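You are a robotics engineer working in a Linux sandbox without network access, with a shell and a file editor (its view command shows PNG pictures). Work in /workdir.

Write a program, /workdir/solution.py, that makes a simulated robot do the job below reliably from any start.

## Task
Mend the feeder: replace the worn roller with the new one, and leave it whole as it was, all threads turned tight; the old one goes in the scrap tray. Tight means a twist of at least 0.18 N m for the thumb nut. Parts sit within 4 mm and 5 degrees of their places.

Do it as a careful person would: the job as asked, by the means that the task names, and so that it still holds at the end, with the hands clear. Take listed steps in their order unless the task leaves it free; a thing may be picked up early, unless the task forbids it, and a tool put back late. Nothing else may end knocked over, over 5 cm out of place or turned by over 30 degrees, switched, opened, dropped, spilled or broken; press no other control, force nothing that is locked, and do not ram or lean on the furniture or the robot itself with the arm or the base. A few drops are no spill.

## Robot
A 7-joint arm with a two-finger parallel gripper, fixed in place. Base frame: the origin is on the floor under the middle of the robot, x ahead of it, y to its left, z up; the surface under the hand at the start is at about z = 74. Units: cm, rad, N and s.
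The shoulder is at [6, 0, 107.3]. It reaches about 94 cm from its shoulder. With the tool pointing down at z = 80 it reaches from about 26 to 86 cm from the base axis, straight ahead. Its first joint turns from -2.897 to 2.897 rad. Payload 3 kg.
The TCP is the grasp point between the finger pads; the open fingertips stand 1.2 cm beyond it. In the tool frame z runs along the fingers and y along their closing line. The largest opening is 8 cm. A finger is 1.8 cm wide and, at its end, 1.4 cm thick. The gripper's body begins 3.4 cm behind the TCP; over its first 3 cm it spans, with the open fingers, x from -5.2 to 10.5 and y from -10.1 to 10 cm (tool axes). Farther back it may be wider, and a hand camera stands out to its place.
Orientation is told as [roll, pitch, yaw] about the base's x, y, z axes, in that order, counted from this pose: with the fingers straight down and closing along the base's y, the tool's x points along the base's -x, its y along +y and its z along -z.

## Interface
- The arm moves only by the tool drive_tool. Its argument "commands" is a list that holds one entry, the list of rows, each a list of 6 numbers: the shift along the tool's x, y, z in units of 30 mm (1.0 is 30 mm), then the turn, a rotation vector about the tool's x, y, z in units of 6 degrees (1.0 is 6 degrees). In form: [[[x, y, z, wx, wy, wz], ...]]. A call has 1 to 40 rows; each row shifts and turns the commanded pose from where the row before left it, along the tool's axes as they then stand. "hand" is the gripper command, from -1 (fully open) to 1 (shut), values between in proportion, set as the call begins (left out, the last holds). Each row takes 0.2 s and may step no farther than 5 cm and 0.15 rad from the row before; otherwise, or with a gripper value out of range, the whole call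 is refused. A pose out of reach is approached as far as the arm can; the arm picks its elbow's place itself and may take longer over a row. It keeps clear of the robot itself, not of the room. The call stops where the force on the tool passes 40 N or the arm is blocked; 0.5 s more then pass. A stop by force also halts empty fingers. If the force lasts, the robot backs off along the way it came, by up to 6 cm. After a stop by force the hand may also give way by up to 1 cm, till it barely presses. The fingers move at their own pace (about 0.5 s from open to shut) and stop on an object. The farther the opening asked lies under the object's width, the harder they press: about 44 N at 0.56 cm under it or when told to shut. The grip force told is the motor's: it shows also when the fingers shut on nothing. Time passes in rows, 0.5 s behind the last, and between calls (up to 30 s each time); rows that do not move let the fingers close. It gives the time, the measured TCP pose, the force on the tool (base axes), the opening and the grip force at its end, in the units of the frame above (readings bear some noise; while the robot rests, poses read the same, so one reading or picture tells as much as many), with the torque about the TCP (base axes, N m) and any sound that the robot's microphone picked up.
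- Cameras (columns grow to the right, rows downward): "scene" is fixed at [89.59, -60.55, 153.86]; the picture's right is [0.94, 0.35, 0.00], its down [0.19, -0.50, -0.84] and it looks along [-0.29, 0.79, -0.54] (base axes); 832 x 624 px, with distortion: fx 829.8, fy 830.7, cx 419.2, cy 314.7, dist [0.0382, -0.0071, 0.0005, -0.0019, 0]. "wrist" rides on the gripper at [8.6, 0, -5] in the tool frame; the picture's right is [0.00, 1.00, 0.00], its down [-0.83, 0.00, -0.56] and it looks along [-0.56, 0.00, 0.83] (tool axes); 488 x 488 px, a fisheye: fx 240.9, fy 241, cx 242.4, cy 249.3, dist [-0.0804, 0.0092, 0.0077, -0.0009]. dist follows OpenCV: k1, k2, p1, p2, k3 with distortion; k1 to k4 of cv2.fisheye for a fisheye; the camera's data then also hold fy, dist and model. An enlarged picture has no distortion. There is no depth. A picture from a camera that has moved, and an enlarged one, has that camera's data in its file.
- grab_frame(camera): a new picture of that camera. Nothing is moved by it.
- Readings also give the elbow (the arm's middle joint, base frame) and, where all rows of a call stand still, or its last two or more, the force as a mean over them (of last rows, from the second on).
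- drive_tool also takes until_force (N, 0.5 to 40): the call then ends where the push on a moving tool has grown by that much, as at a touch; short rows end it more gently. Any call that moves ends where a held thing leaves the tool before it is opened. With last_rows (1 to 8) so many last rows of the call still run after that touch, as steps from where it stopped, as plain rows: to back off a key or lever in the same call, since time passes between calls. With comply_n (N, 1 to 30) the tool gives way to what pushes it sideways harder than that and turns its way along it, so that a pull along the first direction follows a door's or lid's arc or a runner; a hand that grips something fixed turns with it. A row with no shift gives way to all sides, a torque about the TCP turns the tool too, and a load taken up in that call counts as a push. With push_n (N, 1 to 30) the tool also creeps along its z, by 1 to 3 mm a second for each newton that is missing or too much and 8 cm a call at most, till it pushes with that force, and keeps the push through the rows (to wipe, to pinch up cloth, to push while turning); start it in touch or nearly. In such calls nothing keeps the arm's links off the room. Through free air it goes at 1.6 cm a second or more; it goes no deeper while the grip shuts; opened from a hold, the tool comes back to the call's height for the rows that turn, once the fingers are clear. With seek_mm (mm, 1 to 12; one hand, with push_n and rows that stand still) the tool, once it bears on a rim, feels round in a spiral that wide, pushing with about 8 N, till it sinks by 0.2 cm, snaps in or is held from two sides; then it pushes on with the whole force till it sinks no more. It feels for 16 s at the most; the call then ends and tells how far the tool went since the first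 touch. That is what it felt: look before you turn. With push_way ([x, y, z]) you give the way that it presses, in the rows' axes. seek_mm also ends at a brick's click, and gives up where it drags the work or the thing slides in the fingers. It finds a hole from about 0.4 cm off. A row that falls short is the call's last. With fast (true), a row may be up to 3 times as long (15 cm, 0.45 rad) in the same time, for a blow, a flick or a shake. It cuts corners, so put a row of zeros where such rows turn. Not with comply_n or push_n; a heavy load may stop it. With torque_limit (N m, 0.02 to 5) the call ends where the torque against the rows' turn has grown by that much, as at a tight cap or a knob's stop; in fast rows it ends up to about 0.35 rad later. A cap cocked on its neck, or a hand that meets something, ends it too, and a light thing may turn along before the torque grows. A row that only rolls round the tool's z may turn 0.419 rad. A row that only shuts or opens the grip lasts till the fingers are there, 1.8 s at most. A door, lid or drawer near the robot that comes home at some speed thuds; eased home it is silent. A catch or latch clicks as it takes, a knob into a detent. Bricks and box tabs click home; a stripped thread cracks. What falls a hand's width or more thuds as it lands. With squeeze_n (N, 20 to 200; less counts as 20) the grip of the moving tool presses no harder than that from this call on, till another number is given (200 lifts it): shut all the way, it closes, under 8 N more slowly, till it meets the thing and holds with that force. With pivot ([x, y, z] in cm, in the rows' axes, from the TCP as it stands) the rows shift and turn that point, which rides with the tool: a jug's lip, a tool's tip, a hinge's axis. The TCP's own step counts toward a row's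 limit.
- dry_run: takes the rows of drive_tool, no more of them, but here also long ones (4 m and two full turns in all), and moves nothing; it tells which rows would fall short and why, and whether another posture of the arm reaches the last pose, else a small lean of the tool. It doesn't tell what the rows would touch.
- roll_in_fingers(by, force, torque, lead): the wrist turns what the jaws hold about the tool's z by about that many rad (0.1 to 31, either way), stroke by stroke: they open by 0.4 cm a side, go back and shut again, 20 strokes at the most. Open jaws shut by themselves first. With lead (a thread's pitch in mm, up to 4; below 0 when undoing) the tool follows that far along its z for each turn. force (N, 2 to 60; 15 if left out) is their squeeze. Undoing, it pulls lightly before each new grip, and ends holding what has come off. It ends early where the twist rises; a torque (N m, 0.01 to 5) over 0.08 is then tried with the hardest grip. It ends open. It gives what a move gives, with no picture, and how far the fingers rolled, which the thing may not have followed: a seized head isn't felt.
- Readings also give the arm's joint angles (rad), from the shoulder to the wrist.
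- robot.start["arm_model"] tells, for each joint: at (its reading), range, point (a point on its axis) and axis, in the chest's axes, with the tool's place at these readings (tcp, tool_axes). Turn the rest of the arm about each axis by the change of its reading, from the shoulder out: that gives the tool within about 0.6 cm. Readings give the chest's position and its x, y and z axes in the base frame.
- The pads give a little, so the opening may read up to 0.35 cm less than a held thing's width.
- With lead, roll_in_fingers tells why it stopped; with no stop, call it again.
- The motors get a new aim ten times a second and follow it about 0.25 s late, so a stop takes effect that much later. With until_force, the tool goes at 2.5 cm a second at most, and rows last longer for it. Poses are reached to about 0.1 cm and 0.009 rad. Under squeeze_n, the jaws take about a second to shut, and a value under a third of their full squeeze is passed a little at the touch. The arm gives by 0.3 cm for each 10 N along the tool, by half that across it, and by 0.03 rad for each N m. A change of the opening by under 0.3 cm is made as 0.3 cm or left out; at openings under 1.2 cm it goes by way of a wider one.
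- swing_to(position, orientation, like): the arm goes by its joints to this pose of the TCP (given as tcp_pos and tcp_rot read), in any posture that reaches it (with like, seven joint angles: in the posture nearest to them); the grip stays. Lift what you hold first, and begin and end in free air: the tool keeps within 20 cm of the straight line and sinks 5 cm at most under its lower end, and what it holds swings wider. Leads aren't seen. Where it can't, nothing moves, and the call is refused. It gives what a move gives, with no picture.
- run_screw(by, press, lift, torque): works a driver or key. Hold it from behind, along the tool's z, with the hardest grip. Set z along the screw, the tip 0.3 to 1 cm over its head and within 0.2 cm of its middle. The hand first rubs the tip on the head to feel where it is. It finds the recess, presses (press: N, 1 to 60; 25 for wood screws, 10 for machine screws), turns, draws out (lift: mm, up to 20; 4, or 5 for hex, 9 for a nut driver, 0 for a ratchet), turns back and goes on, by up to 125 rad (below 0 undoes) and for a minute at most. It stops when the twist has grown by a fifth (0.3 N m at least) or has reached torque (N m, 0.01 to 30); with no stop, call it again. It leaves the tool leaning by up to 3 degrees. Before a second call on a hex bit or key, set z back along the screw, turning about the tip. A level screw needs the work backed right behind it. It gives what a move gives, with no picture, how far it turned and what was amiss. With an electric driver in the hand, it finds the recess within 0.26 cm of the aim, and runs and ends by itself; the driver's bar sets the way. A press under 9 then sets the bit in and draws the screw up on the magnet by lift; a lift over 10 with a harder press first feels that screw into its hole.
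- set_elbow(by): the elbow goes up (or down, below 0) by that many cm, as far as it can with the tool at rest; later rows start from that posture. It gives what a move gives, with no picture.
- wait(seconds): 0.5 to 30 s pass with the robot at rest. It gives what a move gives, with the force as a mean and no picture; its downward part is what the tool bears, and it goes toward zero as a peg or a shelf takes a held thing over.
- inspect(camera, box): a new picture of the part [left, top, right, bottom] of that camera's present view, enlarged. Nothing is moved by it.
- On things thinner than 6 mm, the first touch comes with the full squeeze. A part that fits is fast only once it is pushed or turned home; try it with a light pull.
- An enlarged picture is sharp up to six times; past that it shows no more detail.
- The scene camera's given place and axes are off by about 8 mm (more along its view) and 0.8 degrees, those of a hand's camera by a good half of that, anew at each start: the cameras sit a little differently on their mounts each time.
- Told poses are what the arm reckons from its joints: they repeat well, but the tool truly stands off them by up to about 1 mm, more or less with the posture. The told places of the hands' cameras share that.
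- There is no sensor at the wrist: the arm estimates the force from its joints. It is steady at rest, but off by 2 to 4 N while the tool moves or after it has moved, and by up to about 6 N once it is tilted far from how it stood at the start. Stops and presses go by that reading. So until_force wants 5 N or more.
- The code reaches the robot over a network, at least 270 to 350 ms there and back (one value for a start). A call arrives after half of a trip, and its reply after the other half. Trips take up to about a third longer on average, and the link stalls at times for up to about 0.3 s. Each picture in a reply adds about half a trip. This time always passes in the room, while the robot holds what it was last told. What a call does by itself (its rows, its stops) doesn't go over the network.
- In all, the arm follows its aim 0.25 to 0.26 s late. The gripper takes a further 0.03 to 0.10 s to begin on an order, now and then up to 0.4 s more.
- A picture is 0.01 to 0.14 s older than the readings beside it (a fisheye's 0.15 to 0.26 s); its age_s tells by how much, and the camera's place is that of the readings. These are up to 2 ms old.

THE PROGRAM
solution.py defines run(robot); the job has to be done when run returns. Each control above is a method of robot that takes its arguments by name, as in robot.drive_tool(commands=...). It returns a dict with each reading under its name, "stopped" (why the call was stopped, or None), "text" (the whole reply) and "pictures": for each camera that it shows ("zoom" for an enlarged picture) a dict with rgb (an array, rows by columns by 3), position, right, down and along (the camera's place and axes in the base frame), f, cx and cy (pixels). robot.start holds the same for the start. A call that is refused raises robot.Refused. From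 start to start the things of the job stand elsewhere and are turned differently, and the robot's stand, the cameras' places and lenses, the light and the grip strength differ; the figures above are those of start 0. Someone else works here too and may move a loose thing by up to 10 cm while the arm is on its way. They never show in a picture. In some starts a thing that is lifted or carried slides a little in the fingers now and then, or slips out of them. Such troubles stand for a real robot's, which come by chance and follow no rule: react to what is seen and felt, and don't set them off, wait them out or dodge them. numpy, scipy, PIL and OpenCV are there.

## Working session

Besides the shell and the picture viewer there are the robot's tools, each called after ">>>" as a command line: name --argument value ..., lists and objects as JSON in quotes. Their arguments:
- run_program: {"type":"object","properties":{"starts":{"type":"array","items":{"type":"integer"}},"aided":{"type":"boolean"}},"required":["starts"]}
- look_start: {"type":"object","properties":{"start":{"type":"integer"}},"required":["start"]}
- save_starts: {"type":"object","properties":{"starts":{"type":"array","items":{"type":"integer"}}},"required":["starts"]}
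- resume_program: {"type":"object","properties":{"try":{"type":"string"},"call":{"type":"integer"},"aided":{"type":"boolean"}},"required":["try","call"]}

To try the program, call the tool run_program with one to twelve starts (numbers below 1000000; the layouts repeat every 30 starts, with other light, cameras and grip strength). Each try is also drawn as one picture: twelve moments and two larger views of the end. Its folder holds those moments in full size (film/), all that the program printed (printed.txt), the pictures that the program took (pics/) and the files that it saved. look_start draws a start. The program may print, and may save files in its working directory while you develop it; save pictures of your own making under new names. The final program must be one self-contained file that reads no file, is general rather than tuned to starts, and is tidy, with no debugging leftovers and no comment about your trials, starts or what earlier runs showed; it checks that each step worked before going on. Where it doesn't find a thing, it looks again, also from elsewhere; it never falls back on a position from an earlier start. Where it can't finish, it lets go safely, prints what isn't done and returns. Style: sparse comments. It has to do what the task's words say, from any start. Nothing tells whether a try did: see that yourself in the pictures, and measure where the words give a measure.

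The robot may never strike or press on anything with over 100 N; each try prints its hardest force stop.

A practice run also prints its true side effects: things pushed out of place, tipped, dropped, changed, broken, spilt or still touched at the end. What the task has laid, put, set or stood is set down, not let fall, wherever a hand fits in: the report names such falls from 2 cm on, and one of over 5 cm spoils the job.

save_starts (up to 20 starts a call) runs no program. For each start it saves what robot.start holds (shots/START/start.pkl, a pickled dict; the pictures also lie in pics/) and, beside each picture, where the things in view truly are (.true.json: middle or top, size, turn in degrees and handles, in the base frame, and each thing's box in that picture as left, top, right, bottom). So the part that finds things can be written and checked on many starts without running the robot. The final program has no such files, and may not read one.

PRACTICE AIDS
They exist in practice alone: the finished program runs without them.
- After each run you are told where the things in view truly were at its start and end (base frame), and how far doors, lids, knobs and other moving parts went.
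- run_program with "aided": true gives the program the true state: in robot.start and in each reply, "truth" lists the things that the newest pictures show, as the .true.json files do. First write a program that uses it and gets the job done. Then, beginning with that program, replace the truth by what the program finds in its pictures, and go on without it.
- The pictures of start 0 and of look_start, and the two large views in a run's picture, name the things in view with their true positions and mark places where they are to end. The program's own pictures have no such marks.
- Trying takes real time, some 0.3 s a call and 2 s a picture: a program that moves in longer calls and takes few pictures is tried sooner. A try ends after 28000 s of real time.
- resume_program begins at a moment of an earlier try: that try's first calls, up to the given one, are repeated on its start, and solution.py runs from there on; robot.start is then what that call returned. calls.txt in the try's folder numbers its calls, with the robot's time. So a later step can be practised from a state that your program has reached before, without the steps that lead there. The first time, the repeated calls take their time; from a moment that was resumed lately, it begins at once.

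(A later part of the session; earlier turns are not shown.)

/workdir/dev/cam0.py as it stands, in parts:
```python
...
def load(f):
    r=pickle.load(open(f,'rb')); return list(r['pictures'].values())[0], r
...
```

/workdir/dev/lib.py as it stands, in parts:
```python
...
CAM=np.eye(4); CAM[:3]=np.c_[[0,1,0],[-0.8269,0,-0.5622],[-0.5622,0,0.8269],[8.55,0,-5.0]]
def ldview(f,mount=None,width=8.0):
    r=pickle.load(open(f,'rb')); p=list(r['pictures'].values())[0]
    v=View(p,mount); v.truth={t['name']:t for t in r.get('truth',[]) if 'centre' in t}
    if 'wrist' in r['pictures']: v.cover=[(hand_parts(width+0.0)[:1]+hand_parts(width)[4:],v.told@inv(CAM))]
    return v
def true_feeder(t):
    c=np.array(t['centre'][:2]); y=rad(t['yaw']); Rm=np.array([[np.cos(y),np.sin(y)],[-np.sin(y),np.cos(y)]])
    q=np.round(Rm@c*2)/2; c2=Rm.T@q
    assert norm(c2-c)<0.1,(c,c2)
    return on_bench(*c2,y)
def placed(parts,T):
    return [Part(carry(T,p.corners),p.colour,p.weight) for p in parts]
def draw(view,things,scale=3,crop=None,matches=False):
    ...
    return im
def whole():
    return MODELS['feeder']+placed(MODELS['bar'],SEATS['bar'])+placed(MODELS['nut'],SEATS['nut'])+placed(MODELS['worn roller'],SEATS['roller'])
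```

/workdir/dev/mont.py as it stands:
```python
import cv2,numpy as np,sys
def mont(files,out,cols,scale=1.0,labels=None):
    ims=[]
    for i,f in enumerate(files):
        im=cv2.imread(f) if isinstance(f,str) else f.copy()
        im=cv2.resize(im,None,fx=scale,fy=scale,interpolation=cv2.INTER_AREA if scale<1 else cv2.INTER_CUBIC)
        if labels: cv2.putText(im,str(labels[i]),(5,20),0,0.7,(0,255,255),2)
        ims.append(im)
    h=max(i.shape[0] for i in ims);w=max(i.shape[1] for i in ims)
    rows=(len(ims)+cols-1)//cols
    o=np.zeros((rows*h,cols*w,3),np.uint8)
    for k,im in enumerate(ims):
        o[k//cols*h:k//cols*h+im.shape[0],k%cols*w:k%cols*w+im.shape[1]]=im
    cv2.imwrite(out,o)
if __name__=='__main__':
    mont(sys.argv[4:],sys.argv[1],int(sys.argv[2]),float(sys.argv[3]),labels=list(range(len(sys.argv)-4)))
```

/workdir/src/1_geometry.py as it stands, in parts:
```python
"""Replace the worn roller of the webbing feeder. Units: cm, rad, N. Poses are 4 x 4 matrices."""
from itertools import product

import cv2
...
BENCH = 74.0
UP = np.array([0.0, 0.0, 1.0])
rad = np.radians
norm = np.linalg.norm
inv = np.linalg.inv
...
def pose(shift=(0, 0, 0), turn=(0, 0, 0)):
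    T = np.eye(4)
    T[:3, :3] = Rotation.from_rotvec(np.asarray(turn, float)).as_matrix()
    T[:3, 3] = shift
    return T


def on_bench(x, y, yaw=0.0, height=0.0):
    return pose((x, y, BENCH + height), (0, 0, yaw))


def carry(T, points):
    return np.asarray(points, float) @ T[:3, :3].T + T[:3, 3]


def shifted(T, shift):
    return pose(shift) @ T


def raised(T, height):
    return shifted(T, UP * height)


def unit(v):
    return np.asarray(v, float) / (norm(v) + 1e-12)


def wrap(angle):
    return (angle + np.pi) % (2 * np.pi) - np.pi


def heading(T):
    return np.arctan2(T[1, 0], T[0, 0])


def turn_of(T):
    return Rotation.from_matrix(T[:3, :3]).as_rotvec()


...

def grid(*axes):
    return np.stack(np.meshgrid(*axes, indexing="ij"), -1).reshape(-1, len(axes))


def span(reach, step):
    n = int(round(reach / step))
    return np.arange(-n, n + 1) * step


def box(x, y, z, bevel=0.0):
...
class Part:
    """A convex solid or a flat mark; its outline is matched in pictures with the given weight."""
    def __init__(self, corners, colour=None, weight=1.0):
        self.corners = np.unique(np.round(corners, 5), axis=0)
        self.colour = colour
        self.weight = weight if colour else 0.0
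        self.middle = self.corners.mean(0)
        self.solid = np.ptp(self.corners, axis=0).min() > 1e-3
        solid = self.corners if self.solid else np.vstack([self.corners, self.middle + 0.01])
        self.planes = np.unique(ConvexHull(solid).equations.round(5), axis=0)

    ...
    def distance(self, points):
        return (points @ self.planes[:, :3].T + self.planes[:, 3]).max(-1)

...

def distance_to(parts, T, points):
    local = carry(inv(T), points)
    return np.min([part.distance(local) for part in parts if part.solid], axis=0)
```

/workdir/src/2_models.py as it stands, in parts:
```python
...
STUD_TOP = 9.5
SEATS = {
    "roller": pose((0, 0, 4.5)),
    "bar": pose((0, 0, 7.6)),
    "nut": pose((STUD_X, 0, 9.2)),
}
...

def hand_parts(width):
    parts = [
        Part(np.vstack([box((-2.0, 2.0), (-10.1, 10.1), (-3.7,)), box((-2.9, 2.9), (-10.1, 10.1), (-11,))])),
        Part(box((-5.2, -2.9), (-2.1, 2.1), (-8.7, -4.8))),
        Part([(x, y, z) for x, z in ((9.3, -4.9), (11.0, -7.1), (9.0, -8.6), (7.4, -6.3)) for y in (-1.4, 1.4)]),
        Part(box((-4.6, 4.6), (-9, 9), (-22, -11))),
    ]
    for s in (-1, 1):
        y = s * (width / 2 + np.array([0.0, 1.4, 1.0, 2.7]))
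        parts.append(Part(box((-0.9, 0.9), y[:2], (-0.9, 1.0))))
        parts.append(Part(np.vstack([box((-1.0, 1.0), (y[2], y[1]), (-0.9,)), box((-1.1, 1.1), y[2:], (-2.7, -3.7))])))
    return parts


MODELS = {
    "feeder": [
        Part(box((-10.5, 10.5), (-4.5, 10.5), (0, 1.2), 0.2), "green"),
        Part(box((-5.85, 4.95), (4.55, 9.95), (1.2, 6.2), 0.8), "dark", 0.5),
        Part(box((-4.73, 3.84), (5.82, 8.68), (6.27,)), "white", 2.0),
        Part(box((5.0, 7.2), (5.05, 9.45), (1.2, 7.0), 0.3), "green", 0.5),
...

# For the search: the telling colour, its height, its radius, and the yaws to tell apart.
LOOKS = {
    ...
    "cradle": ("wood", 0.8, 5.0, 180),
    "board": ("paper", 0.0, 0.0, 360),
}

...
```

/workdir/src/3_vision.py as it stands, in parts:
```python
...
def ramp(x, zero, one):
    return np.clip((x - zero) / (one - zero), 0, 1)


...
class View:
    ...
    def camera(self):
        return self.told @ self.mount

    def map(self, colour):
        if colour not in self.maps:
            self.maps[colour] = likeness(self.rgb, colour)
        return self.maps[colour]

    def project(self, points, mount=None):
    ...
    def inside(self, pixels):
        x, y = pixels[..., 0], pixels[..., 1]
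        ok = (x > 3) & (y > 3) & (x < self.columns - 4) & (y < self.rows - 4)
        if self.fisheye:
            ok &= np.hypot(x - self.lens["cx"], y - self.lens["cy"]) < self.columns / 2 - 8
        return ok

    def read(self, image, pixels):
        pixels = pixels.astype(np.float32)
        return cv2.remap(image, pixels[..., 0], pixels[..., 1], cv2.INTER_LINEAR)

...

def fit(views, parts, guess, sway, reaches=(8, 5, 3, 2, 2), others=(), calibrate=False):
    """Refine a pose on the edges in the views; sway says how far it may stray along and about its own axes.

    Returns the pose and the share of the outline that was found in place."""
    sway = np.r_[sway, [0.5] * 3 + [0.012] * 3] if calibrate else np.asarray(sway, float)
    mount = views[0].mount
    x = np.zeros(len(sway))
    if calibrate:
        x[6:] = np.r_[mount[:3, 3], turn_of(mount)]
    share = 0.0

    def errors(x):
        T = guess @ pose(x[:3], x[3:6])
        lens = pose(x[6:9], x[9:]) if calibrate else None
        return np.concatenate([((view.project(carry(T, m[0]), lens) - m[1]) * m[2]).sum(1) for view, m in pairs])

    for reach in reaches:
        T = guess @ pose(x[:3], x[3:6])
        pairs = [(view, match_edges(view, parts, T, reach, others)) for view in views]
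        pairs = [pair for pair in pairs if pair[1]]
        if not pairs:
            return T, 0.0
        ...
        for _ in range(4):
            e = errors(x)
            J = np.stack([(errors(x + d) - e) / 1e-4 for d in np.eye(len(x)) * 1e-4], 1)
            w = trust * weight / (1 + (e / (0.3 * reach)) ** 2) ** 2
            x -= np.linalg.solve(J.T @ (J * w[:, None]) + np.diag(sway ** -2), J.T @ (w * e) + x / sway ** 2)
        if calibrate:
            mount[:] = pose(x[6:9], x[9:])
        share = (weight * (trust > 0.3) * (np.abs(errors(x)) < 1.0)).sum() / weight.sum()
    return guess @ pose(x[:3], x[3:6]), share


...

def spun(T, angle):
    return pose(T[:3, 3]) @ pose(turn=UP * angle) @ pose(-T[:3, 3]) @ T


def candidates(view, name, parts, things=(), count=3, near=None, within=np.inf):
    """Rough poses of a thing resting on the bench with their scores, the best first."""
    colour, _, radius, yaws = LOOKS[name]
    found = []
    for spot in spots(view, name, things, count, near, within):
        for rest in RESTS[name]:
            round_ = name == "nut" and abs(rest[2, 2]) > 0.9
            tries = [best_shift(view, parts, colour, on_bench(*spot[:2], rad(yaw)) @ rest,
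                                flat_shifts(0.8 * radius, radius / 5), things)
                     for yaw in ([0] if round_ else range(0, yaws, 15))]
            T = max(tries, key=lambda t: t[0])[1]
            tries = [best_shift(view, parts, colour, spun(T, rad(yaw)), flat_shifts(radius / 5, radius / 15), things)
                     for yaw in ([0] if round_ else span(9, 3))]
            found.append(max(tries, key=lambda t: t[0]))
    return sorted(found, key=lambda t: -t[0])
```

View /workdir/dev/m.png

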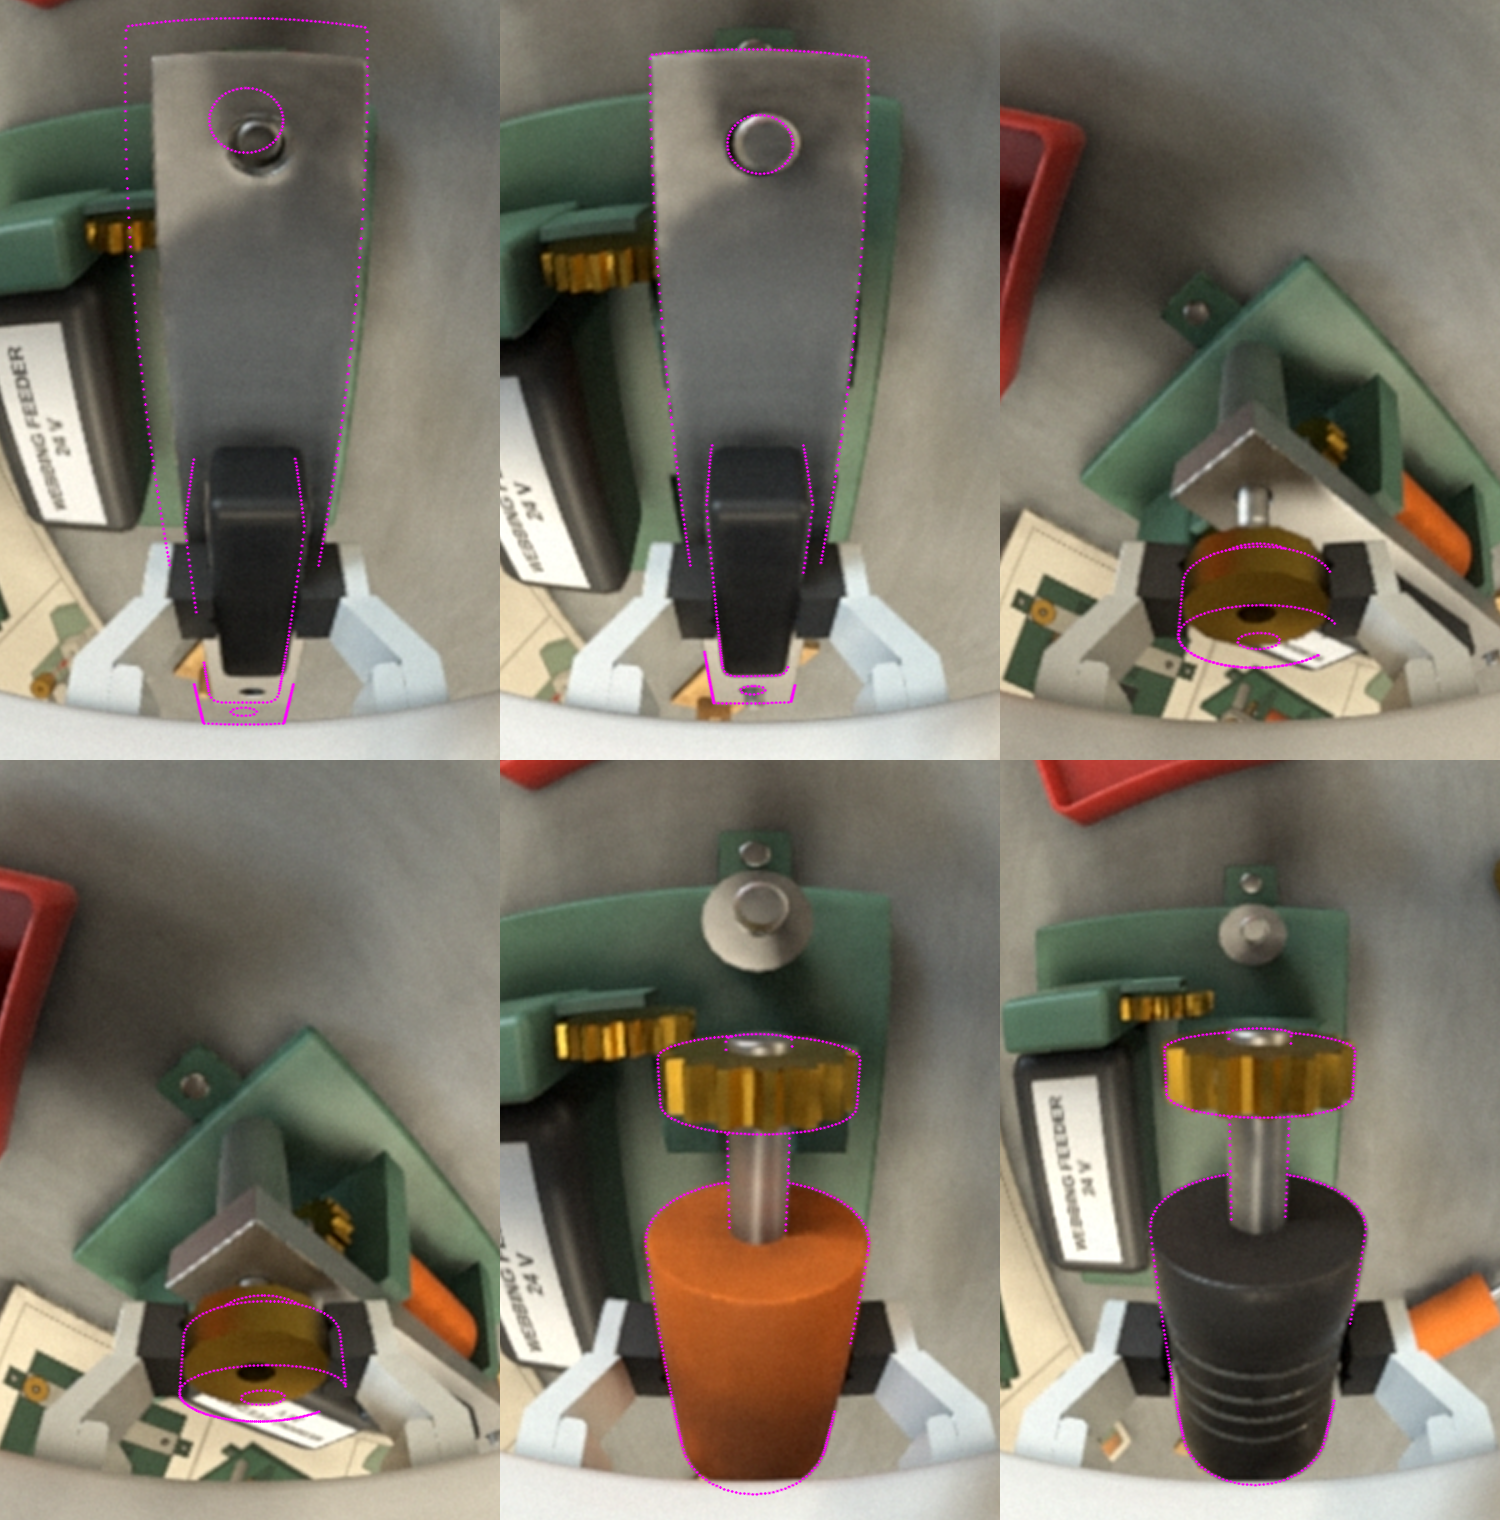

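```bash
cd /workdir && cat > dev/t8.py <<'E'
exec(open('/workdir/dev/lib.py').read())
np.set_printoptions(suppress=True,linewidth=200)
F=on_bench(71.5,-5,-np.pi/2); m=np.eye(4)
W=MODELS['feeder']+placed(MODELS['worn roller'],SEATS['roller'])
vs=[ldview(f'runs/007_start15/{n}.pkl',m) for n in ('r0','r1','r2','r3')]
m[:3,3]=[0.2,-0.7,-0.7]
T,s=fit(vs,W,F,[1,1,0.003,1e-4,1e-4,0.1],(20,14,10,7,5,3,2,2),calibrate=True)
print((inv(F)@T)[:3,3].round(2),s,m[:3,3].round(2),np.degrees(turn_of(m)).round(2))
pickle.dump(m,open('dev/m15.pkl','wb'))
X=pose(turn=(np.pi,0,0)); P8=pose(turn=(0,rad(8),0))
ims=[]
for name,w,G,files in (('bar',1.8,pose((0,0,2.0))@X,'p1 p2 p3 p4'),('nut',3.06,pose((0,0,.5))@X,'q2 q3 q4 q5'),('new roller',3.93,pose((0,0,.1))@X@P8,'g2 g3 i0 i1 i2'),('worn roller',3.93,pose((0,0,.3))@X@P8,'w1 w2 w3 w4')):
    for f in files.split():
        v=ldview(f'runs/013_start15/{f}.pkl',m,width=w); tool=v.told@inv(CAM)
        T,s=fit([v],MODELS[name],tool@inv(G),[1,.3,1,.01,.3,.03 if name!='nut' else .001],(12,8,5,3,2,2))
        E=inv(tool@inv(G))@T; print(name,f,E[:3,3].round(2),np.degrees(turn_of(E)).round(1),round(s,2))
        if f in ('p3','p4','q2','q3','q4','q5'): ims.append(draw(v,[(MODELS[name],T)],2,(120,40,370,420)) if f[0]=='p' else draw(v,[(MODELS[name],T)],4,(185,270,310,390)))
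mont(ims,'dev/m.png',3)
E
python3 dev/t8.py
```

```text
[ 0.04  0.07 -0.  ] 0.7230542268317762 [-0.24  0.26 -0.99] [-0.36 -0.16  0.13]
bar p1 [-0.05  0.04 -0.04] [-0.1  0.2 -0.2] 0.75
bar p2 [-0.04  0.03 -0.04] [-0.1  0.4  0. ] 0.74
bar p3 [-0.04  0.05 -0.07] [ 0.1  0.3 -0.1] 0.75
bar p4 [-0.03  0.05 -0.02] [ 0.1 -0.3 -0.1] 0.74
nut q2 [-0.07  0.04 -0.04] [0.  0.2 0. ] 0.94
nut q3 [-0.12  0.04 -0.06] [-0.   0.6 -0. ] 0.83
nut q4 [-0.07  0.04 -0.03] [-0.   0.2  0. ] 0.82
nut q5 [-0.06  0.04 -0.05] [-0.  -0.1 -0. ] 0.82
new roller g2 [-0.08  0.04  0.01] [ 0.1 -0.   0. ] 0.74
new roller g3 [-0.07  0.04  0.01] [ 0.1 -0.1 -0.2] 0.79
new roller i0 [-0.06  0.05 -0.01] [ 0.1 -0.1 -0.1] 0.83
new roller i1 [-0.07  0.05  0.01] [ 0.1 -0.5 -0. ] 0.78
new roller i2 [-0.03  0.05  0.08] [0.1 0.5 0.1] 0.53
worn roller w1 [ 0.13 -0.15  0.37] [-0.   0.9  2.6] 0.27
worn roller w2 [ 0.06  0.07 -0.04] [-0.   0.2 -0.1] 0.5
worn roller w3 [-0.04  0.04 -0.13] [-0.   0.9 -0.1] 0.65
worn roller w4 [-0.05  0.06 -0.22] [-0.  -2.8 -0.6] 0.37
```

View /workdir/dev/m.png

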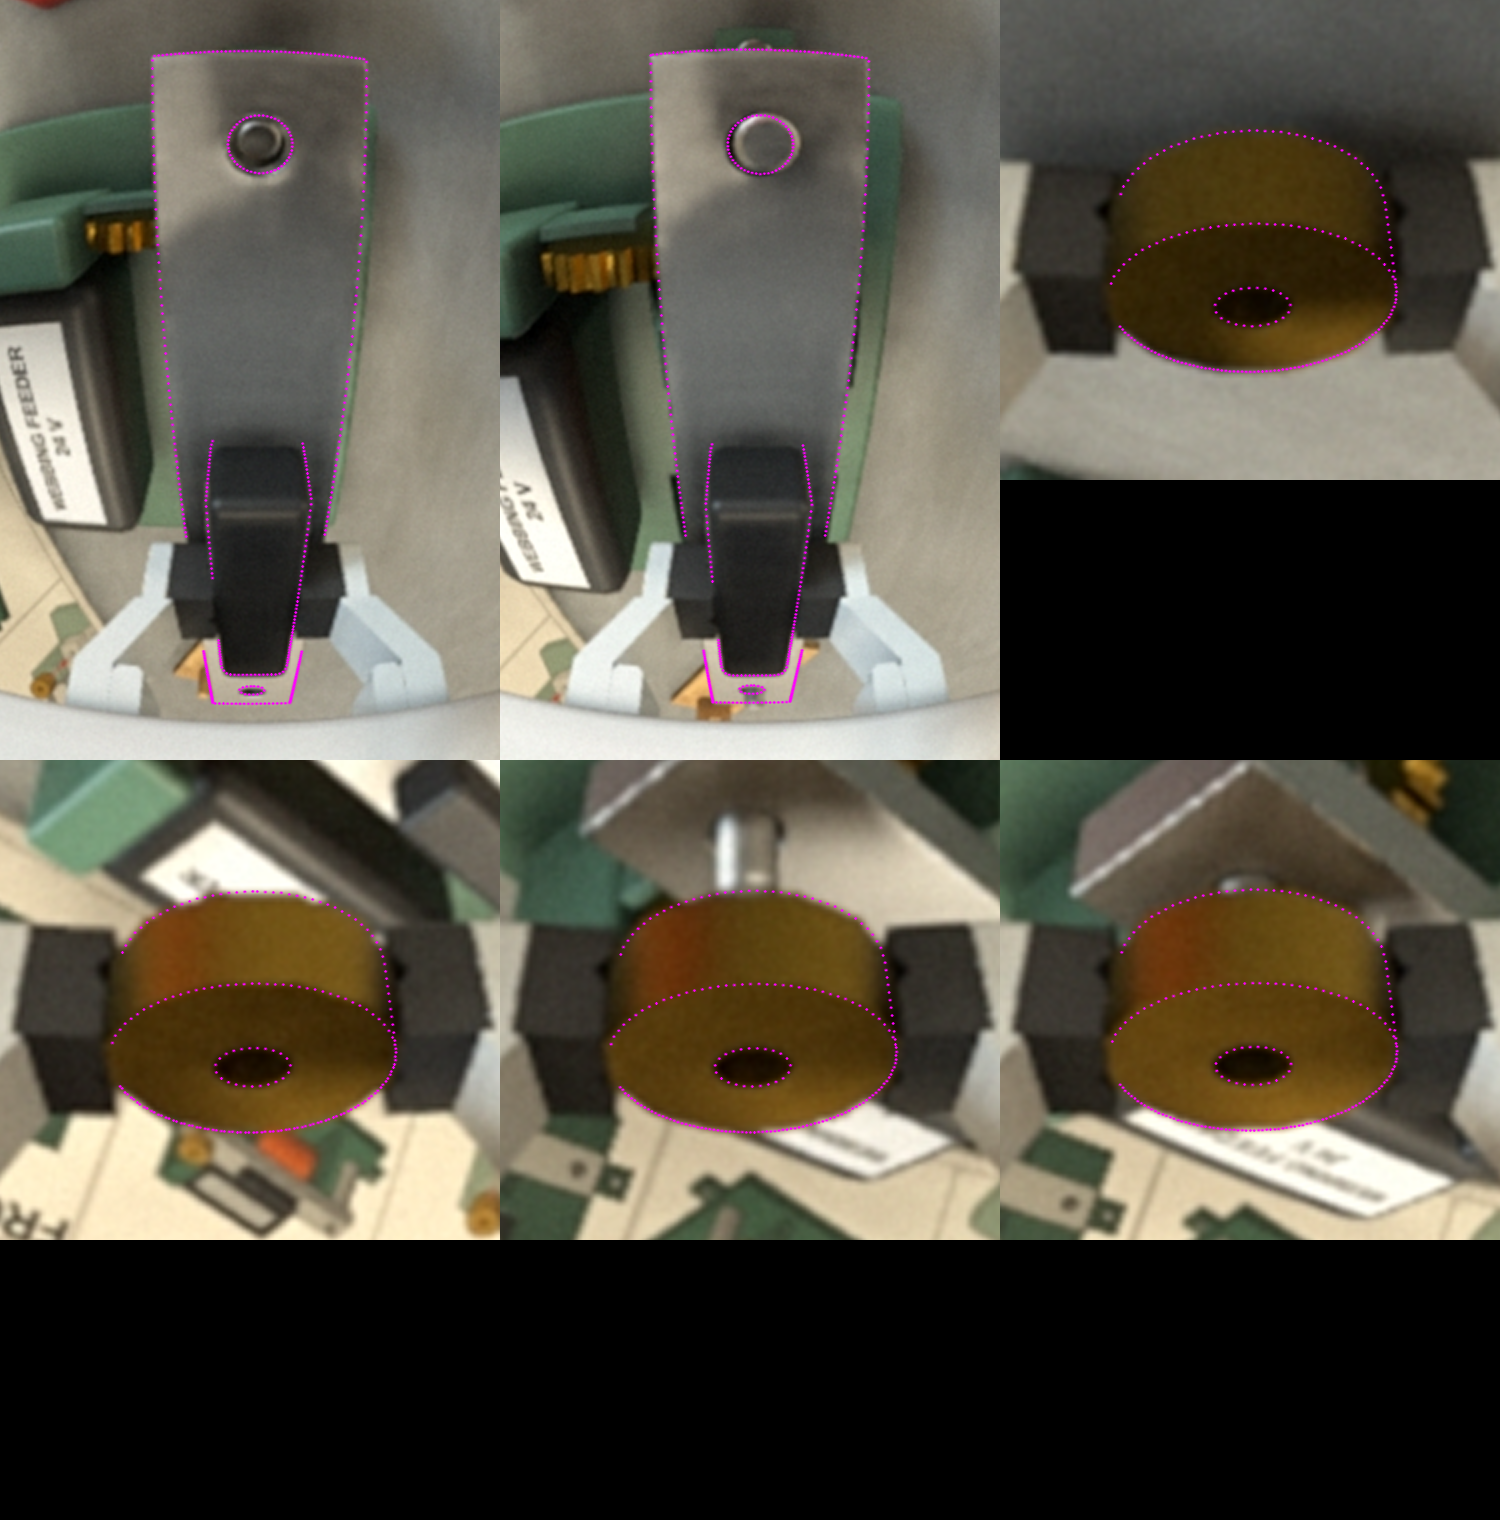

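```bash
cd /workdir && python3 - <<'E'
import re
g=open('src/1_geometry.py').read()
g=g.replace('''from itertools import product
''','''from collections import namedtuple
from functools import lru_cache
from itertools import product
''')
g=g.replace('''        self.middle = self.corners.mean(0)
''','''        self.middle = self.corners.mean(0)
        self.low, self.high = self.corners.min(0), self.corners.max(0)
''')
g=g.replace('''        self.solid = np.ptp(self.corners, axis=0).min() > 1e-3
''','''        self.solid = (self.high - self.low).min() > 1e-3
''')
g=g[:g.index('def distance_to')]+'''def clearance(points, things, limit=3.0):
    """The least distance from the points to the bench and the things, up to limit."""
    least = min(limit, points[:, 2].min() - BENCH)
    for parts, T in things:
        local = carry(inv(T), points)
        low, high = local.min(0) - limit, local.max(0) + limit
        for part in parts:
            if part.solid and (part.high > low).all() and (part.low < high).all():
                near = local[((local > part.low - limit) & (local < part.high + limit)).all(1)]
                if len(near):
                    least = min(least, part.distance(near).min())
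    return least


'''
g=g.replace('''def turn_of(T):''','''def bearing(point):
    return np.arctan2(point[1], point[0])


def turn_of(T):''')
g=g.replace('''def grid(*axes):''','''def angle(a, b):
    return np.arctan2(norm(np.cross(a, b)), np.dot(a, b))


def spun(T, turn):
    return pose(T[:3, 3]) @ pose(turn=UP * turn) @ pose(-T[:3, 3]) @ T


def grid(*axes):''')
open('src/1_geometry.py','w').write(g)

m=open('src/2_models.py').read()
m=m.replace('''SEATS = {
    "roller": pose((0, 0, 4.5)),
''','''SEATS = {
    "worn roller": pose((0, 0, 4.5)),
    "new roller": pose((0, 0, 4.5)),
''')
a=m.index('def hand_parts'); b=m.index('MODELS = {')
m=m[:a]+'''@lru_cache(None)
def hand_parts(width):
    """Palm and fingers in the tool frame."""
    parts = [Part(np.vstack([box((-2.0, 2.0), (-10.1, 10.1), (-3.6,)), box((-2.9, 2.9), (-10.1, 10.1), (-11,))]))]
    for s in (-1, 1):
        y = s * (width / 2 + np.array([0.0, 1.4, 1.0, 2.7]))
        parts.append(Part(box((-0.9, 0.9), y[:2], (-0.9, 1.1))))
        parts.append(Part(np.vstack([box((-1.0, 1.0), (y[2], y[1]), (-0.3,)), box((-1.1, 1.1), y[2:], (-2.1, -3.6))])))
    return parts


WRIST_PARTS = [
    Part(box((-5.3, -2.9), (-2.2, 2.2), (-8.8, -4.7))),
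    Part([(x, y, z) for x, z in ((9.3, -4.6), (11.3, -7.1), (9.0, -8.9), (7.1, -6.2)) for y in (-1.6, 1.6)]),
    Part(box((2.9, 9.0), (-1.5, 1.5), (-10, -7))),
    Part(box((-4.6, 4.6), (-9, 9), (-22, -11))),
]

'''+m[b:]
m=m.replace('''# For the search: the telling''','''# What blocks the hand and the sight.
SOLIDS = dict(MODELS)
SOLIDS["feeder"] = [*MODELS["feeder"], Part(box((-5.85, 4.95), (4.55, 9.95), (1.2, 6.2)))]
SOLIDS["tray"] = [
    Part(box((-9, 9), (-6, 6), (0, 0.4))),
    *[Part(box((8.2 * s, 9 * s), (-6, 6), (0, 3.5))) for s in (-1, 1)],
    *[Part(box((-9, 9), (5.2 * s, 6 * s), (0, 3.5))) for s in (-1, 1)],
]
SOLIDS["board"] = [Part([(x, y, z) for x in (-21, 21) for y, z in ((0, 0), (13.4, 26.5), (19, 0))])]

WHOLE_FEEDER = MODELS["feeder"] + [
    Part(carry(SEATS[name], part.corners), part.colour, part.weight)
    for name in ("bar", "nut", "worn roller") for part in MODELS[name]
]

# For the search: the telling''')
m=m.replace('''    "board": ("paper", 0.0, 0.0, 360),
''','')
open('src/2_models.py','w').write(m)

v=open('src/3_vision.py').read()
a=v.index('def spun'); b=v.index('def candidates')
v=v[:a]+v[b:]
v=v.replace('''def fit(views, parts, guess, sway, reaches=(8, 5, 3, 2, 2), others=(), calibrate=False):
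    """Refine a pose on the edges in the views; sway says how far it may stray along and about its own axes.
''','''def fit(views, parts, guess, sway, reaches=(8, 5, 3, 2, 2), others=(), axes=np.eye(4), calibrate=False):
    """Refine a pose on the edges in the views; sway says how far it may stray along and about the axes.
''')
v=v.replace('''    share = 0.0

    def errors(x):
        T = guess @ pose(x[:3], x[3:6])
''','''    frame = pose(guess[:3, 3], turn_of(axes))
    share = 0.0

    def moved(x):
        return frame @ pose(x[:3], x[3:6]) @ inv(frame) @ guess

    def errors(x):
        T = moved(x)
''')
v=v.replace('''        T = guess @ pose(x[:3], x[3:6])
        pairs''','''        T = moved(x)
        pairs''')
v=v.replace("return guess @ pose(x[:3], x[3:6]), share","return moved(x), share")
v=v.rstrip()+'''


def board_guess(views, feeder, things):
    """The instruction board behind the feeder, by the step from paper to bench along its rim."""
    across, up = span(20, 2), np.arange(2.0, 15.0, 2.0)
    slope = unit((0, 13.4, 26.5))
    rim = np.vstack([np.outer(across, (1, 0, 0)), *[np.outer(up, slope) + (21 * s, 0, 0) for s in (-1, 1)]])
    inward = np.vstack([np.tile(slope, (len(across), 1)), *[np.tile((-s, 0, 0), (len(up), 1)) for s in (-1, 1)]])
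    shifts = grid(span(20, 0.7), span(9, 0.7), [0.0]) @ feeder[:3, :3].T
    best = (0.0, None)
    for yaw in span(16, 2):
        T = feeder @ pose((0, 16, 0), (0, 0, rad(yaw)))
        score = 0
        for view in views:
            inner, outer = (view.project(carry(T, rim + k * inward) + shifts[:, None]) for k in (0.8, -1.0))
            step = view.read(view.map("paper"), inner) - view.read(view.map("paper"), outer)
            score = score + (step * view.inside(inner) * view.inside(outer)).mean(1) / len(views)
        if score.max() > best[0]:
            best = (score.max(), shifted(T, shifts[score.argmax()]))
    return best


'''
open('src/3_vision.py','w').write(v)
l=open('dev/lib.py').read()
l=l.replace("[(hand_parts(width+0.0)[:1]+hand_parts(width)[4:],v.told@inv(CAM))]","[(hand_parts(width),v.told@inv(CAM))]")
l=l[:l.index('def whole')]+"def whole(): return WHOLE_FEEDER\nnp.set_printoptions(suppress=True,linewidth=200)\n"
open('dev/lib.py','w').write(l)
E
cat > dev/t9.py <<'E'
exec(open('/workdir/dev/lib.py').read())
W=whole()
def tp(t,off=(0,0,0)): return pose(t['centre'],(0,0,rad(t['yaw'])))@pose(off)
def err(T,G):
    E=inv(G)@T; return '%s %5.1f'%(np.round(E[:3,3],2),np.degrees(heading(E)))
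for d in sorted(glob.glob('runs/009_*')):
    m=np.eye(4); vs=[ldview(f'{d}/{n}.pkl',m) for n in ('o1','c1','c4','c3','c2','c5')]
    tr={k:x for v in vs for k,x in v.truth.items()}; F=true_feeder(tr['pressure bar']); t=time.time()
    sc,B=board_guess(vs[:1],F,[]); Tb,s=fit(vs[:1],MODELS['board'],B,[1,1,1e-3,1e-4,1e-4,.1],others=[(W,F)])
    G=tp(tr['leaflet'],(0,-9.65,-13.3))
    print(d[-8:],round(sc,2),err(B,G),round(s,2),err(Tb,G),round(time.time()-t,1))
E
python3 dev/t9.py
```

```text
9_start1 0.83 [0.5 0.9 0. ]   1.0 0.69 [0.43 0.72 0.  ]  -0.1 0.1
_start10 0.78 [-0.44 -0.14  0.  ]   0.0 0.46 [-0.36  0.51  0.  ]   0.7 0.1
_start11 0.79 [-0.46  0.16  0.  ]  -0.0 0.71 [-0.15  0.15 -0.  ]  -1.1 0.1
_start14 0.93 [0.06 0.45 0.  ]   1.0 0.49 [0.12 0.6  0.  ]  -0.1 0.1
_start16 0.97 [-0.66 -0.74  0.  ]   0.0 0.52 [-0.12 -0.52 -0.  ]   0.2 0.1
9_start2 0.83 [2.28 0.39 0.  ]   2.0 0.45 [1.58 0.42 0.  ]   0.4 0.1
_start21 0.71 [-0.67  1.02  0.  ]  -5.0 0.44 [-0.45  0.64  0.  ]  -2.1 0.1
_start23 0.92 [0.49 0.63 0.  ]   2.0 0.56 [ 0.55  0.4  -0.  ]   0.4 0.1
_start25 0.95 [-0.21 -0.38  0.  ]   0.0 0.49 [-0.05 -0.16  0.  ]  -0.1 0.1
_start28 0.92 [-0.2   0.25  0.  ]   0.0 0.59 [0.16 0.6  0.  ]  -0.7 0.1
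9_start3 0.98 [ 0.6  -0.05  0.  ]   0.0 0.54 [0.84 0.24 0.  ]   0.3 0.2
9_start9 0.99 [ 0.02 -0.67  0.  ]   0.0 0.76 [ 0.52 -0.57  0.  ]  -0.1 0.2
```

```bash
cd /workdir && sed -i 's/def board_guess(views, feeder, things):/def board_guess(views, feeder):/' src/3_vision.py && cat > src/4_arm.py <<'E'
# ---------------------------------------------------------------- the arm

DOWN = pose(turn=(0, np.pi, 0))
WRIST_MIDDLE = np.pi / 4
WRIST_SWING = 2.5
WRIST_REACH = 71.2


class Trouble(Exception):
    """A step went wrong and has to be tried again."""


def upright(point, yaw, lean=(0, 0, 0)):
    return pose(point, lean) @ pose(turn=UP * yaw) @ DOWN


def backed(tool, distance):
    return tool @ pose((0, 0, -distance))


def posture(tool):
    """Place, lean from straight down, and the wrist's turn from the middle of its range."""
    lean = unit(np.cross(-UP, tool[:3, 2])) * angle(-UP, tool[:3, 2])
    yaw = heading(pose(turn=-lean) @ tool @ DOWN)
    return np.r_[tool[:3, 3], lean, wrap(yaw - bearing(tool[:3, 3]) - WRIST_MIDDLE)]


def way(start, end, step, wrist=None):
    """Poses along the straight line, with the wrist turning inside its range."""
    a, b = posture(start), posture(end)
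    if wrist is not None:
        a[6] = wrist + wrap(a[6] - wrist)
    if abs(wrap(b[6] - a[6])) < 0.5:
        b[6] = a[6] + wrap(b[6] - a[6])
    swing = wrap(bearing(b) - bearing(a))
    turn = norm(b[3:6] - a[3:6]) + abs(b[6] - a[6]) + 1.5 * abs(swing)
    count = int(max(norm(b[:3] - a[:3]) / step, turn / 0.13)) + 1
    return [upright(p[:3], p[6] + bearing(p) + WRIST_MIDDLE, p[3:6]) for p in np.linspace(a, b, count + 1)]


class Arm:
    def __init__(self, robot):
        self.robot = robot
        self.shoulder = np.add(robot.start["chest position"], robot.start["arm_model"]["point"][0])
        self.note(robot.start)
        self.aim = self.pose

    def note(self, reply):
        self.pose = pose(reply["tcp_pos"], Rotation.from_euler("xyz", reply["tcp_rot"]).as_rotvec()) @ DOWN
        self.wrist = -reply["joint angles"][6] - WRIST_MIDDLE
        self.width = reply["gripper_width"]
        self.twist = reply["moment"][2]
        self.stopped = reply["stopped"]

    def strain(self, tool):
        """Zero for an easy pose, more near the arm's limits, infinite beyond them."""
        flange = backed(tool, 20.7)[:3, 3]
        inward = self.shoulder - flange
        inward -= tool[:3, 2] * (inward @ tool[:3, 2])
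        reach = norm(flange + 8.8 * unit(inward) - self.shoulder)
        turn = abs(posture(tool)[6])
        if not 25 < reach < WRIST_REACH or turn > WRIST_SWING:
            return np.inf
        return 2 * ramp(reach, WRIST_REACH - 2, WRIST_REACH) + ramp(turn, WRIST_SWING - 0.5, WRIST_SWING)

    def go(self, tool, step=3.0, **options):
        """Move in a straight line; tells whether the move ran to its end."""
        path = way(self.aim, tool, step, self.wrist)
        steps = [inv(a) @ b for a, b in zip(path, path[1:])]
        rows = [np.r_[T[:3, 3] / 3, turn_of(T) / rad(6)].tolist() for T in steps]
        for k in range(0, len(rows), 40):
            self.note(self.robot.drive_tool(commands=[rows[k:k + 40]], **options))
            if self.stopped or gap(self.pose, path[min(k + 40, len(rows))]) > 0.8:
                self.aim = self.pose
                return False
        miss = inv(tool) @ self.pose
        self.aim = tool @ pose(miss[:3, 3] / 2, turn_of(miss) / 2)
        return True

    def move(self, tool, step=3.0, tolerance=0.5):
        """Move through free air and correct until the pose is met."""
        for _ in range(5):
            if not self.go(tool, step):
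                raise Trouble("the arm was stopped on its way")
            if gap(self.pose, tool) + 5 * norm(turn_of(inv(tool) @ self.pose)) < tolerance:
                break

    def ease(self, tool, force=8.0, step=0.4):
        """Move gently until something is touched; tells whether the pose was reached."""
        return self.go(tool, step, until_force=force) or gap(self.pose, tool) < 0.15

    def rest(self, **options):
        self.note(self.robot.drive_tool(commands=[[[0.0] * 6] * 4], **options))

    def open(self, width):
        self.rest(hand=float(np.clip(1 - width / 4, -1, 1)))

    def shut(self):
        self.rest(hand=1.0, squeeze_n=200)

    def roll(self, by, lead, torque):
        reply = self.robot.roll_in_fingers(by=by, lead=lead, force=40, torque=torque)
        self.note(reply)
        self.aim = self.pose
        return abs(reply.get("fingers rolled", by))


E
cat > src/5_plan.py <<'E'
# ---------------------------------------------------------------- grasps

Grasp = namedtuple("Grasp", "cost tool size opening")


def hold(at, yaw=0, pitch=0, rise=0.0):
    """The tool in a thing's frame; a positive pitch raises the camera."""
    return pose(at, UP * rad(yaw)) @ pose(turn=(np.pi, 0, 0)) @ backed(pose(turn=(0, rad(pitch), 0)), rise)


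def with_openings(size, holds):
    return sorted((Grasp(cost + extra, tool, size, min(size + room, 8.0))
                   for cost, tool in holds for extra, room in ((0, 2.4), (0.4, 1.2), (0.8, 0.7))),
                  key=lambda grasp: grasp.cost)


ROLLER_GRASPS = with_openings(4.0, [
    (abs(x) / 2 + abs(pitch - 6) / 10 + yaw / 360 + rise, hold((x, 0, 0), yaw, pitch, rise))
    for x in (0, -1.3, 1.3, -2.4, 2.4) for yaw in (0, 180) for pitch in (6, 15, 24, 32, -6, -15, -24)
    for rise in (0.3, 0.6)
]) + [Grasp(9.0, hold((0, 0, 0), yaw, 0, 1.9), 6.8, 7.8) for yaw in (90, -90)]
GRASPS = {
    "nut": with_openings(3.1, [(abs(pitch) / 10, hold((0, 0, 0.5), 0, pitch, abs(pitch) / 100))
                               for pitch in (0, 12, -12, 24, -24)]),
    "bar": with_openings(1.8, [(abs(x) + abs(pitch) / 10 + yaw / 90, hold((x, 0, 1.9), yaw, pitch))
                               for x in (0, -2, 2) for yaw in (0, 180) for pitch in (0, 12, -12)]),
    "new roller": ROLLER_GRASPS,
    "worn roller": ROLLER_GRASPS,
}


def guises(name, T):
    """The poses that a round thing at T can as well be said to have, each with a cost."""
    if name == "bar":
        return [(0.0, T)]
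    if name == "nut":
        return [(0.0, T @ pose(turn=UP * rad(yaw))) for yaw in range(0, 360, 15)]
    level = T @ pose(turn=(np.arctan2(-T[2, 1], T[2, 2]), 0, 0))
    return [(abs(roll) / 10, level @ pose(turn=(rad(roll), 0, 0)))
            for roll in (0, 7, -7, 14, -14, 20, -20, 24, -24, 28, -28, 32, -32, 42, -42)]


@lru_cache(None)
def hand_skin(width):
    """Points on the hand; all but the fingers are grown by a margin."""
    palm, *fingers = hand_parts(width)
    grown = [Part(part.corners + 0.2 * np.sign(part.corners - part.middle)) for part in (palm, *WRIST_PARTS)]
    return np.vstack([part.skin(0.7) for part in fingers] + [part.skin(1.0) for part in grown])


@lru_cache(None)
def thing_skin(name):
    return np.vstack([part.skin(0.8) for part in MODELS[name] if part.solid])


def best_stance(arm, name, places, grasp, things, budget=np.inf):
    """The cheapest way to have the grasp on the thing at one of the places: cost, tool and the thing's pose."""
    options = []
    for cost, place in places:
        for extra, T in guises(name, place):
            tool = T @ grasp.tool
            turn = 0.05 * abs(posture(tool)[6])
            options.append((cost + extra + turn + max(arm.strain(tool), arm.strain(backed(tool, 5))), tool, T))
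    best = (budget, None, None)
    skin = hand_skin(round(grasp.opening, 1))
    for cost, tool, T in sorted(options, key=lambda option: option[0]):
        if cost >= best[0]:
            break
        room = np.inf
        for at in (tool, backed(tool, 2), backed(tool, 5), raised(tool, 2), raised(tool, 5)):
            if room > 0.08:
                room = min(room, clearance(carry(at, skin), things, 0.8))
        cost += 3 * ramp(room, 0.7, 0.08) ** 2
        if room > 0.08 and cost < best[0]:
            best = (cost, tool, T)
    return best


def best_grasp(arm, name, start, goals, things):
    """The grasp that suits both the start and, if any can, one of the goals; with the tool's pose for it."""
    least, best = np.inf, None
    for grasp in GRASPS[name]:
        if grasp.cost >= least:
            break
        palm = hand_skin(round(grasp.opening, 1))
        if clearance(raised(grasp.tool, 2 * BENCH)[:3, 3] + palm @ grasp.tool[:3, :3].T,
                     [(SOLIDS[name], raised(np.eye(4), 2 * BENCH))], 0.5) < 0.1:
            continue
        cost, tool, _ = best_stance(arm, name, [(grasp.cost, start)], grasp, things, least)
        if tool is None:
            continue
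        narrow = grasp._replace(opening=grasp.size + 0.6)
        cost += best_stance(arm, name, goals, narrow, things, 7.0)[0] if goals else 0
        if cost < least:
            least, best = cost, (grasp, tool)
    return best


E
cat > dev/t10.py <<'E'
exec(open('/workdir/dev/lib.py').read())
class R: start=pickle.load(open('shots/0/start.pkl','rb'))
arm=Arm(R)
def tp(t,off=(0,0,0)): return pose(t['centre'],(0,0,rad(t['yaw'])))@pose(off)
def desc(g,tool):
    p=posture(tool); return f"cost {g.cost:.1f} at {g.tool[:3,3].round(1)} x {g.tool[:3,0].round(2)} open {g.opening:.1f} lean {np.degrees(norm(p[3:6])):.0f} wrist {p[6]:.1f}"
for d in sorted(glob.glob('runs/009_*')):
    vs=[ldview(f'{d}/{n}.pkl') for n in ('o1','c1','c4','c3','c2','c5')]
    tr={k:x for v in vs for k,x in v.truth.items()}; F=true_feeder(tr['pressure bar']); t=time.time()
    P={'feeder':F,'board':tp(tr['leaflet'],(0,-9.65,-13.3)),'tray':tp(tr['scrap tray'],(0,0,-1.75)),'cradle':tp(tr['roller cradle'],(0,0,-1.8))}
    th=[(SOLIDS[n],T) for n,T in P.items()]; N=tp(tr['new roller'],(-.5,0,0))
    b=best_grasp(arm,'new roller',N,[(0,F@SEATS['new roller'])],th)
    if b: 
        c,tool,_=best_stance(arm,'new roller',[(0,F@SEATS['new roller'])],b[0]._replace(opening=b[0].size+.6),th,7)
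        print(d[-8:],desc(*b),'room %.2f'%clearance(carry(b[1],hand_skin(round(b[0].opening,1))),th),'| seat',None if tool is None else (round(c,1),round(np.degrees(norm(posture(tool)[3:6])))),round(time.time()-t,1))
    else: print(d,None)
    t=time.time(); goals=[(0,P['tray']@pose((0,0,2.4),(0,0,a))@pose((-.5,0,0))) for a in (0,np.pi)]
    b=best_grasp(arm,'worn roller',F@SEATS['worn roller'],goals,th); c,tool,_=best_stance(arm,'worn roller',goals,b[0]._replace(opening=b[0].size+.6),th,7)
    print('      worn',desc(*b),'| tray',None if tool is None else (round(c,1),round(np.degrees(norm(posture(tool)[3:6])))),round(time.time()-t,1))
print(len(hand_skin(5.0)))
E
python3 dev/t10.py
```

```text
9_start1 cost 0.6 at [-0.1  0.   0.6] x [0.99 0.   0.1 ] open 6.4 lean 6 wrist 1.2 room 1.41 | seat (np.float64(1.1), 9) 0.8
      worn cost 1.4 at [-0.1  0.   0.6] x [0.99 0.   0.1 ] open 4.7 lean 9 wrist 0.8 | tray (np.float64(0.6), 6) 1.2
_start10 cost 3.8 at [2.5 0.  0.6] x [ 0.99 -0.   -0.1 ] open 4.7 lean 21 wrist 0.6 room 0.16 | seat (np.float64(2.3), 6) 2.7
      worn cost 1.4 at [-0.1  0.   0.6] x [0.99 0.   0.1 ] open 4.7 lean 9 wrist 0.8 | tray (np.float64(0.1), 6) 0.8
_start11 cost 1.1 at [ 0.1 -0.   0.6] x [-0.99  0.    0.1 ] open 6.4 lean 6 wrist 0.2 room 1.41 | seat (np.float64(1.4), 9) 1.2
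      worn cost 1.4 at [-0.1  0.   0.6] x [0.99 0.   0.1 ] open 4.7 lean 9 wrist 0.9 | tray (np.float64(0.1), 6) 0.8
_start14 cost 1.8 at [ 1.4 -0.   0.6] x [-0.99  0.    0.1 ] open 6.4 lean 9 wrist -0.4 room 0.61 | seat (np.float64(1.5), 9) 1.9
      worn cost 1.4 at [-0.1  0.   0.6] x [0.99 0.   0.1 ] open 4.7 lean 9 wrist 0.8 | tray (np.float64(0.1), 6) 0.9
_start16 cost 2.5 at [1.4 0.  0.6] x [ 0.99 -0.   -0.1 ] open 6.4 lean 9 wrist 0.2 room 0.85 | seat (np.float64(0.9), 9) 3.3
      worn cost 1.4 at [-0.1  0.   0.6] x [0.99 0.   0.1 ] open 4.7 lean 9 wrist 0.8 | tray (np.float64(0.1), 6) 0.8
9_start2 cost 0.6 at [-0.1  0.   0.6] x [0.99 0.   0.1 ] open 6.4 lean 6 wrist 1.0 room 1.41 | seat (np.float64(1.1), 9) 0.7
      worn cost 1.4 at [-0.1  0.   0.6] x [0.99 0.   0.1 ] open 4.7 lean 9 wrist 0.8 | tray (np.float64(0.7), 6) 1.5
_start21 cost 0.6 at [-0.1  0.   0.6] x [0.99 0.   0.1 ] open 6.4 lean 9 wrist 2.4 room 0.56 | seat (np.float64(1.1), 9) 1.2
      worn cost 1.4 at [-0.1  0.   0.6] x [0.99 0.   0.1 ] open 4.7 lean 9 wrist 0.9 | tray (np.float64(1.0), 6) 2.3
_start23 cost 1.0 at [-0.1  0.   0.6] x [0.99 0.   0.1 ] open 5.2 lean 15 wrist 1.8 room 0.09 | seat (np.float64(1.1), 9) 8.8
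      worn cost 1.4 at [-0.1  0.   0.6] x [0.99 0.   0.1 ] open 4.7 lean 9 wrist 0.6 | tray (np.float64(0.1), 6) 0.8
_start25 cost 0.6 at [-0.1  0.   0.6] x [0.99 0.   0.1 ] open 6.4 lean 6 wrist 2.2 room 0.99 | seat (np.float64(1.1), 9) 1.0
      worn cost 1.4 at [-0.1  0.   0.6] x [0.99 0.   0.1 ] open 4.7 lean 9 wrist 0.6 | tray (np.float64(0.0), 6) 0.8
_start28 cost 9.0 at [0.  0.  1.9] x [ 0. -1.  0.] open 7.8 lean 28 wrist -0.5 room 0.14 | seat None 2.4
      worn cost 1.4 at [-0.1  0.   0.6] x [0.99 0.   0.1 ] open 4.7 lean 9 wrist 0.8 | tray (np.float64(0.0), 6) 0.8
9_start3 cost 0.6 at [-0.1  0.   0.6] x [0.99 0.   0.1 ] open 6.4 lean 9 wrist -0.9 room 0.61 | seat (np.float64(1.1), 9) 0.8
      worn cost 1.4 at [-0.1  0.   0.6] x [0.99 0.   0.1 ] open 4.7 lean 9 wrist 0.9 | tray (np.float64(0.1), 6) 0.9
9_start9 cost 1.1 at [ 0.1 -0.   0.6] x [-0.99  0.    0.1 ] open 6.4 lean 9 wrist -0.9 room 0.39 | seat (np.float64(1.9), 9) 5.4
      worn cost 1.4 at [-0.1  0.   0.6] x [0.99 0.   0.1 ] open 4.7 lean 9 wrist 0.7 | tray (np.float64(0.1), 6) 0.9
3706
```

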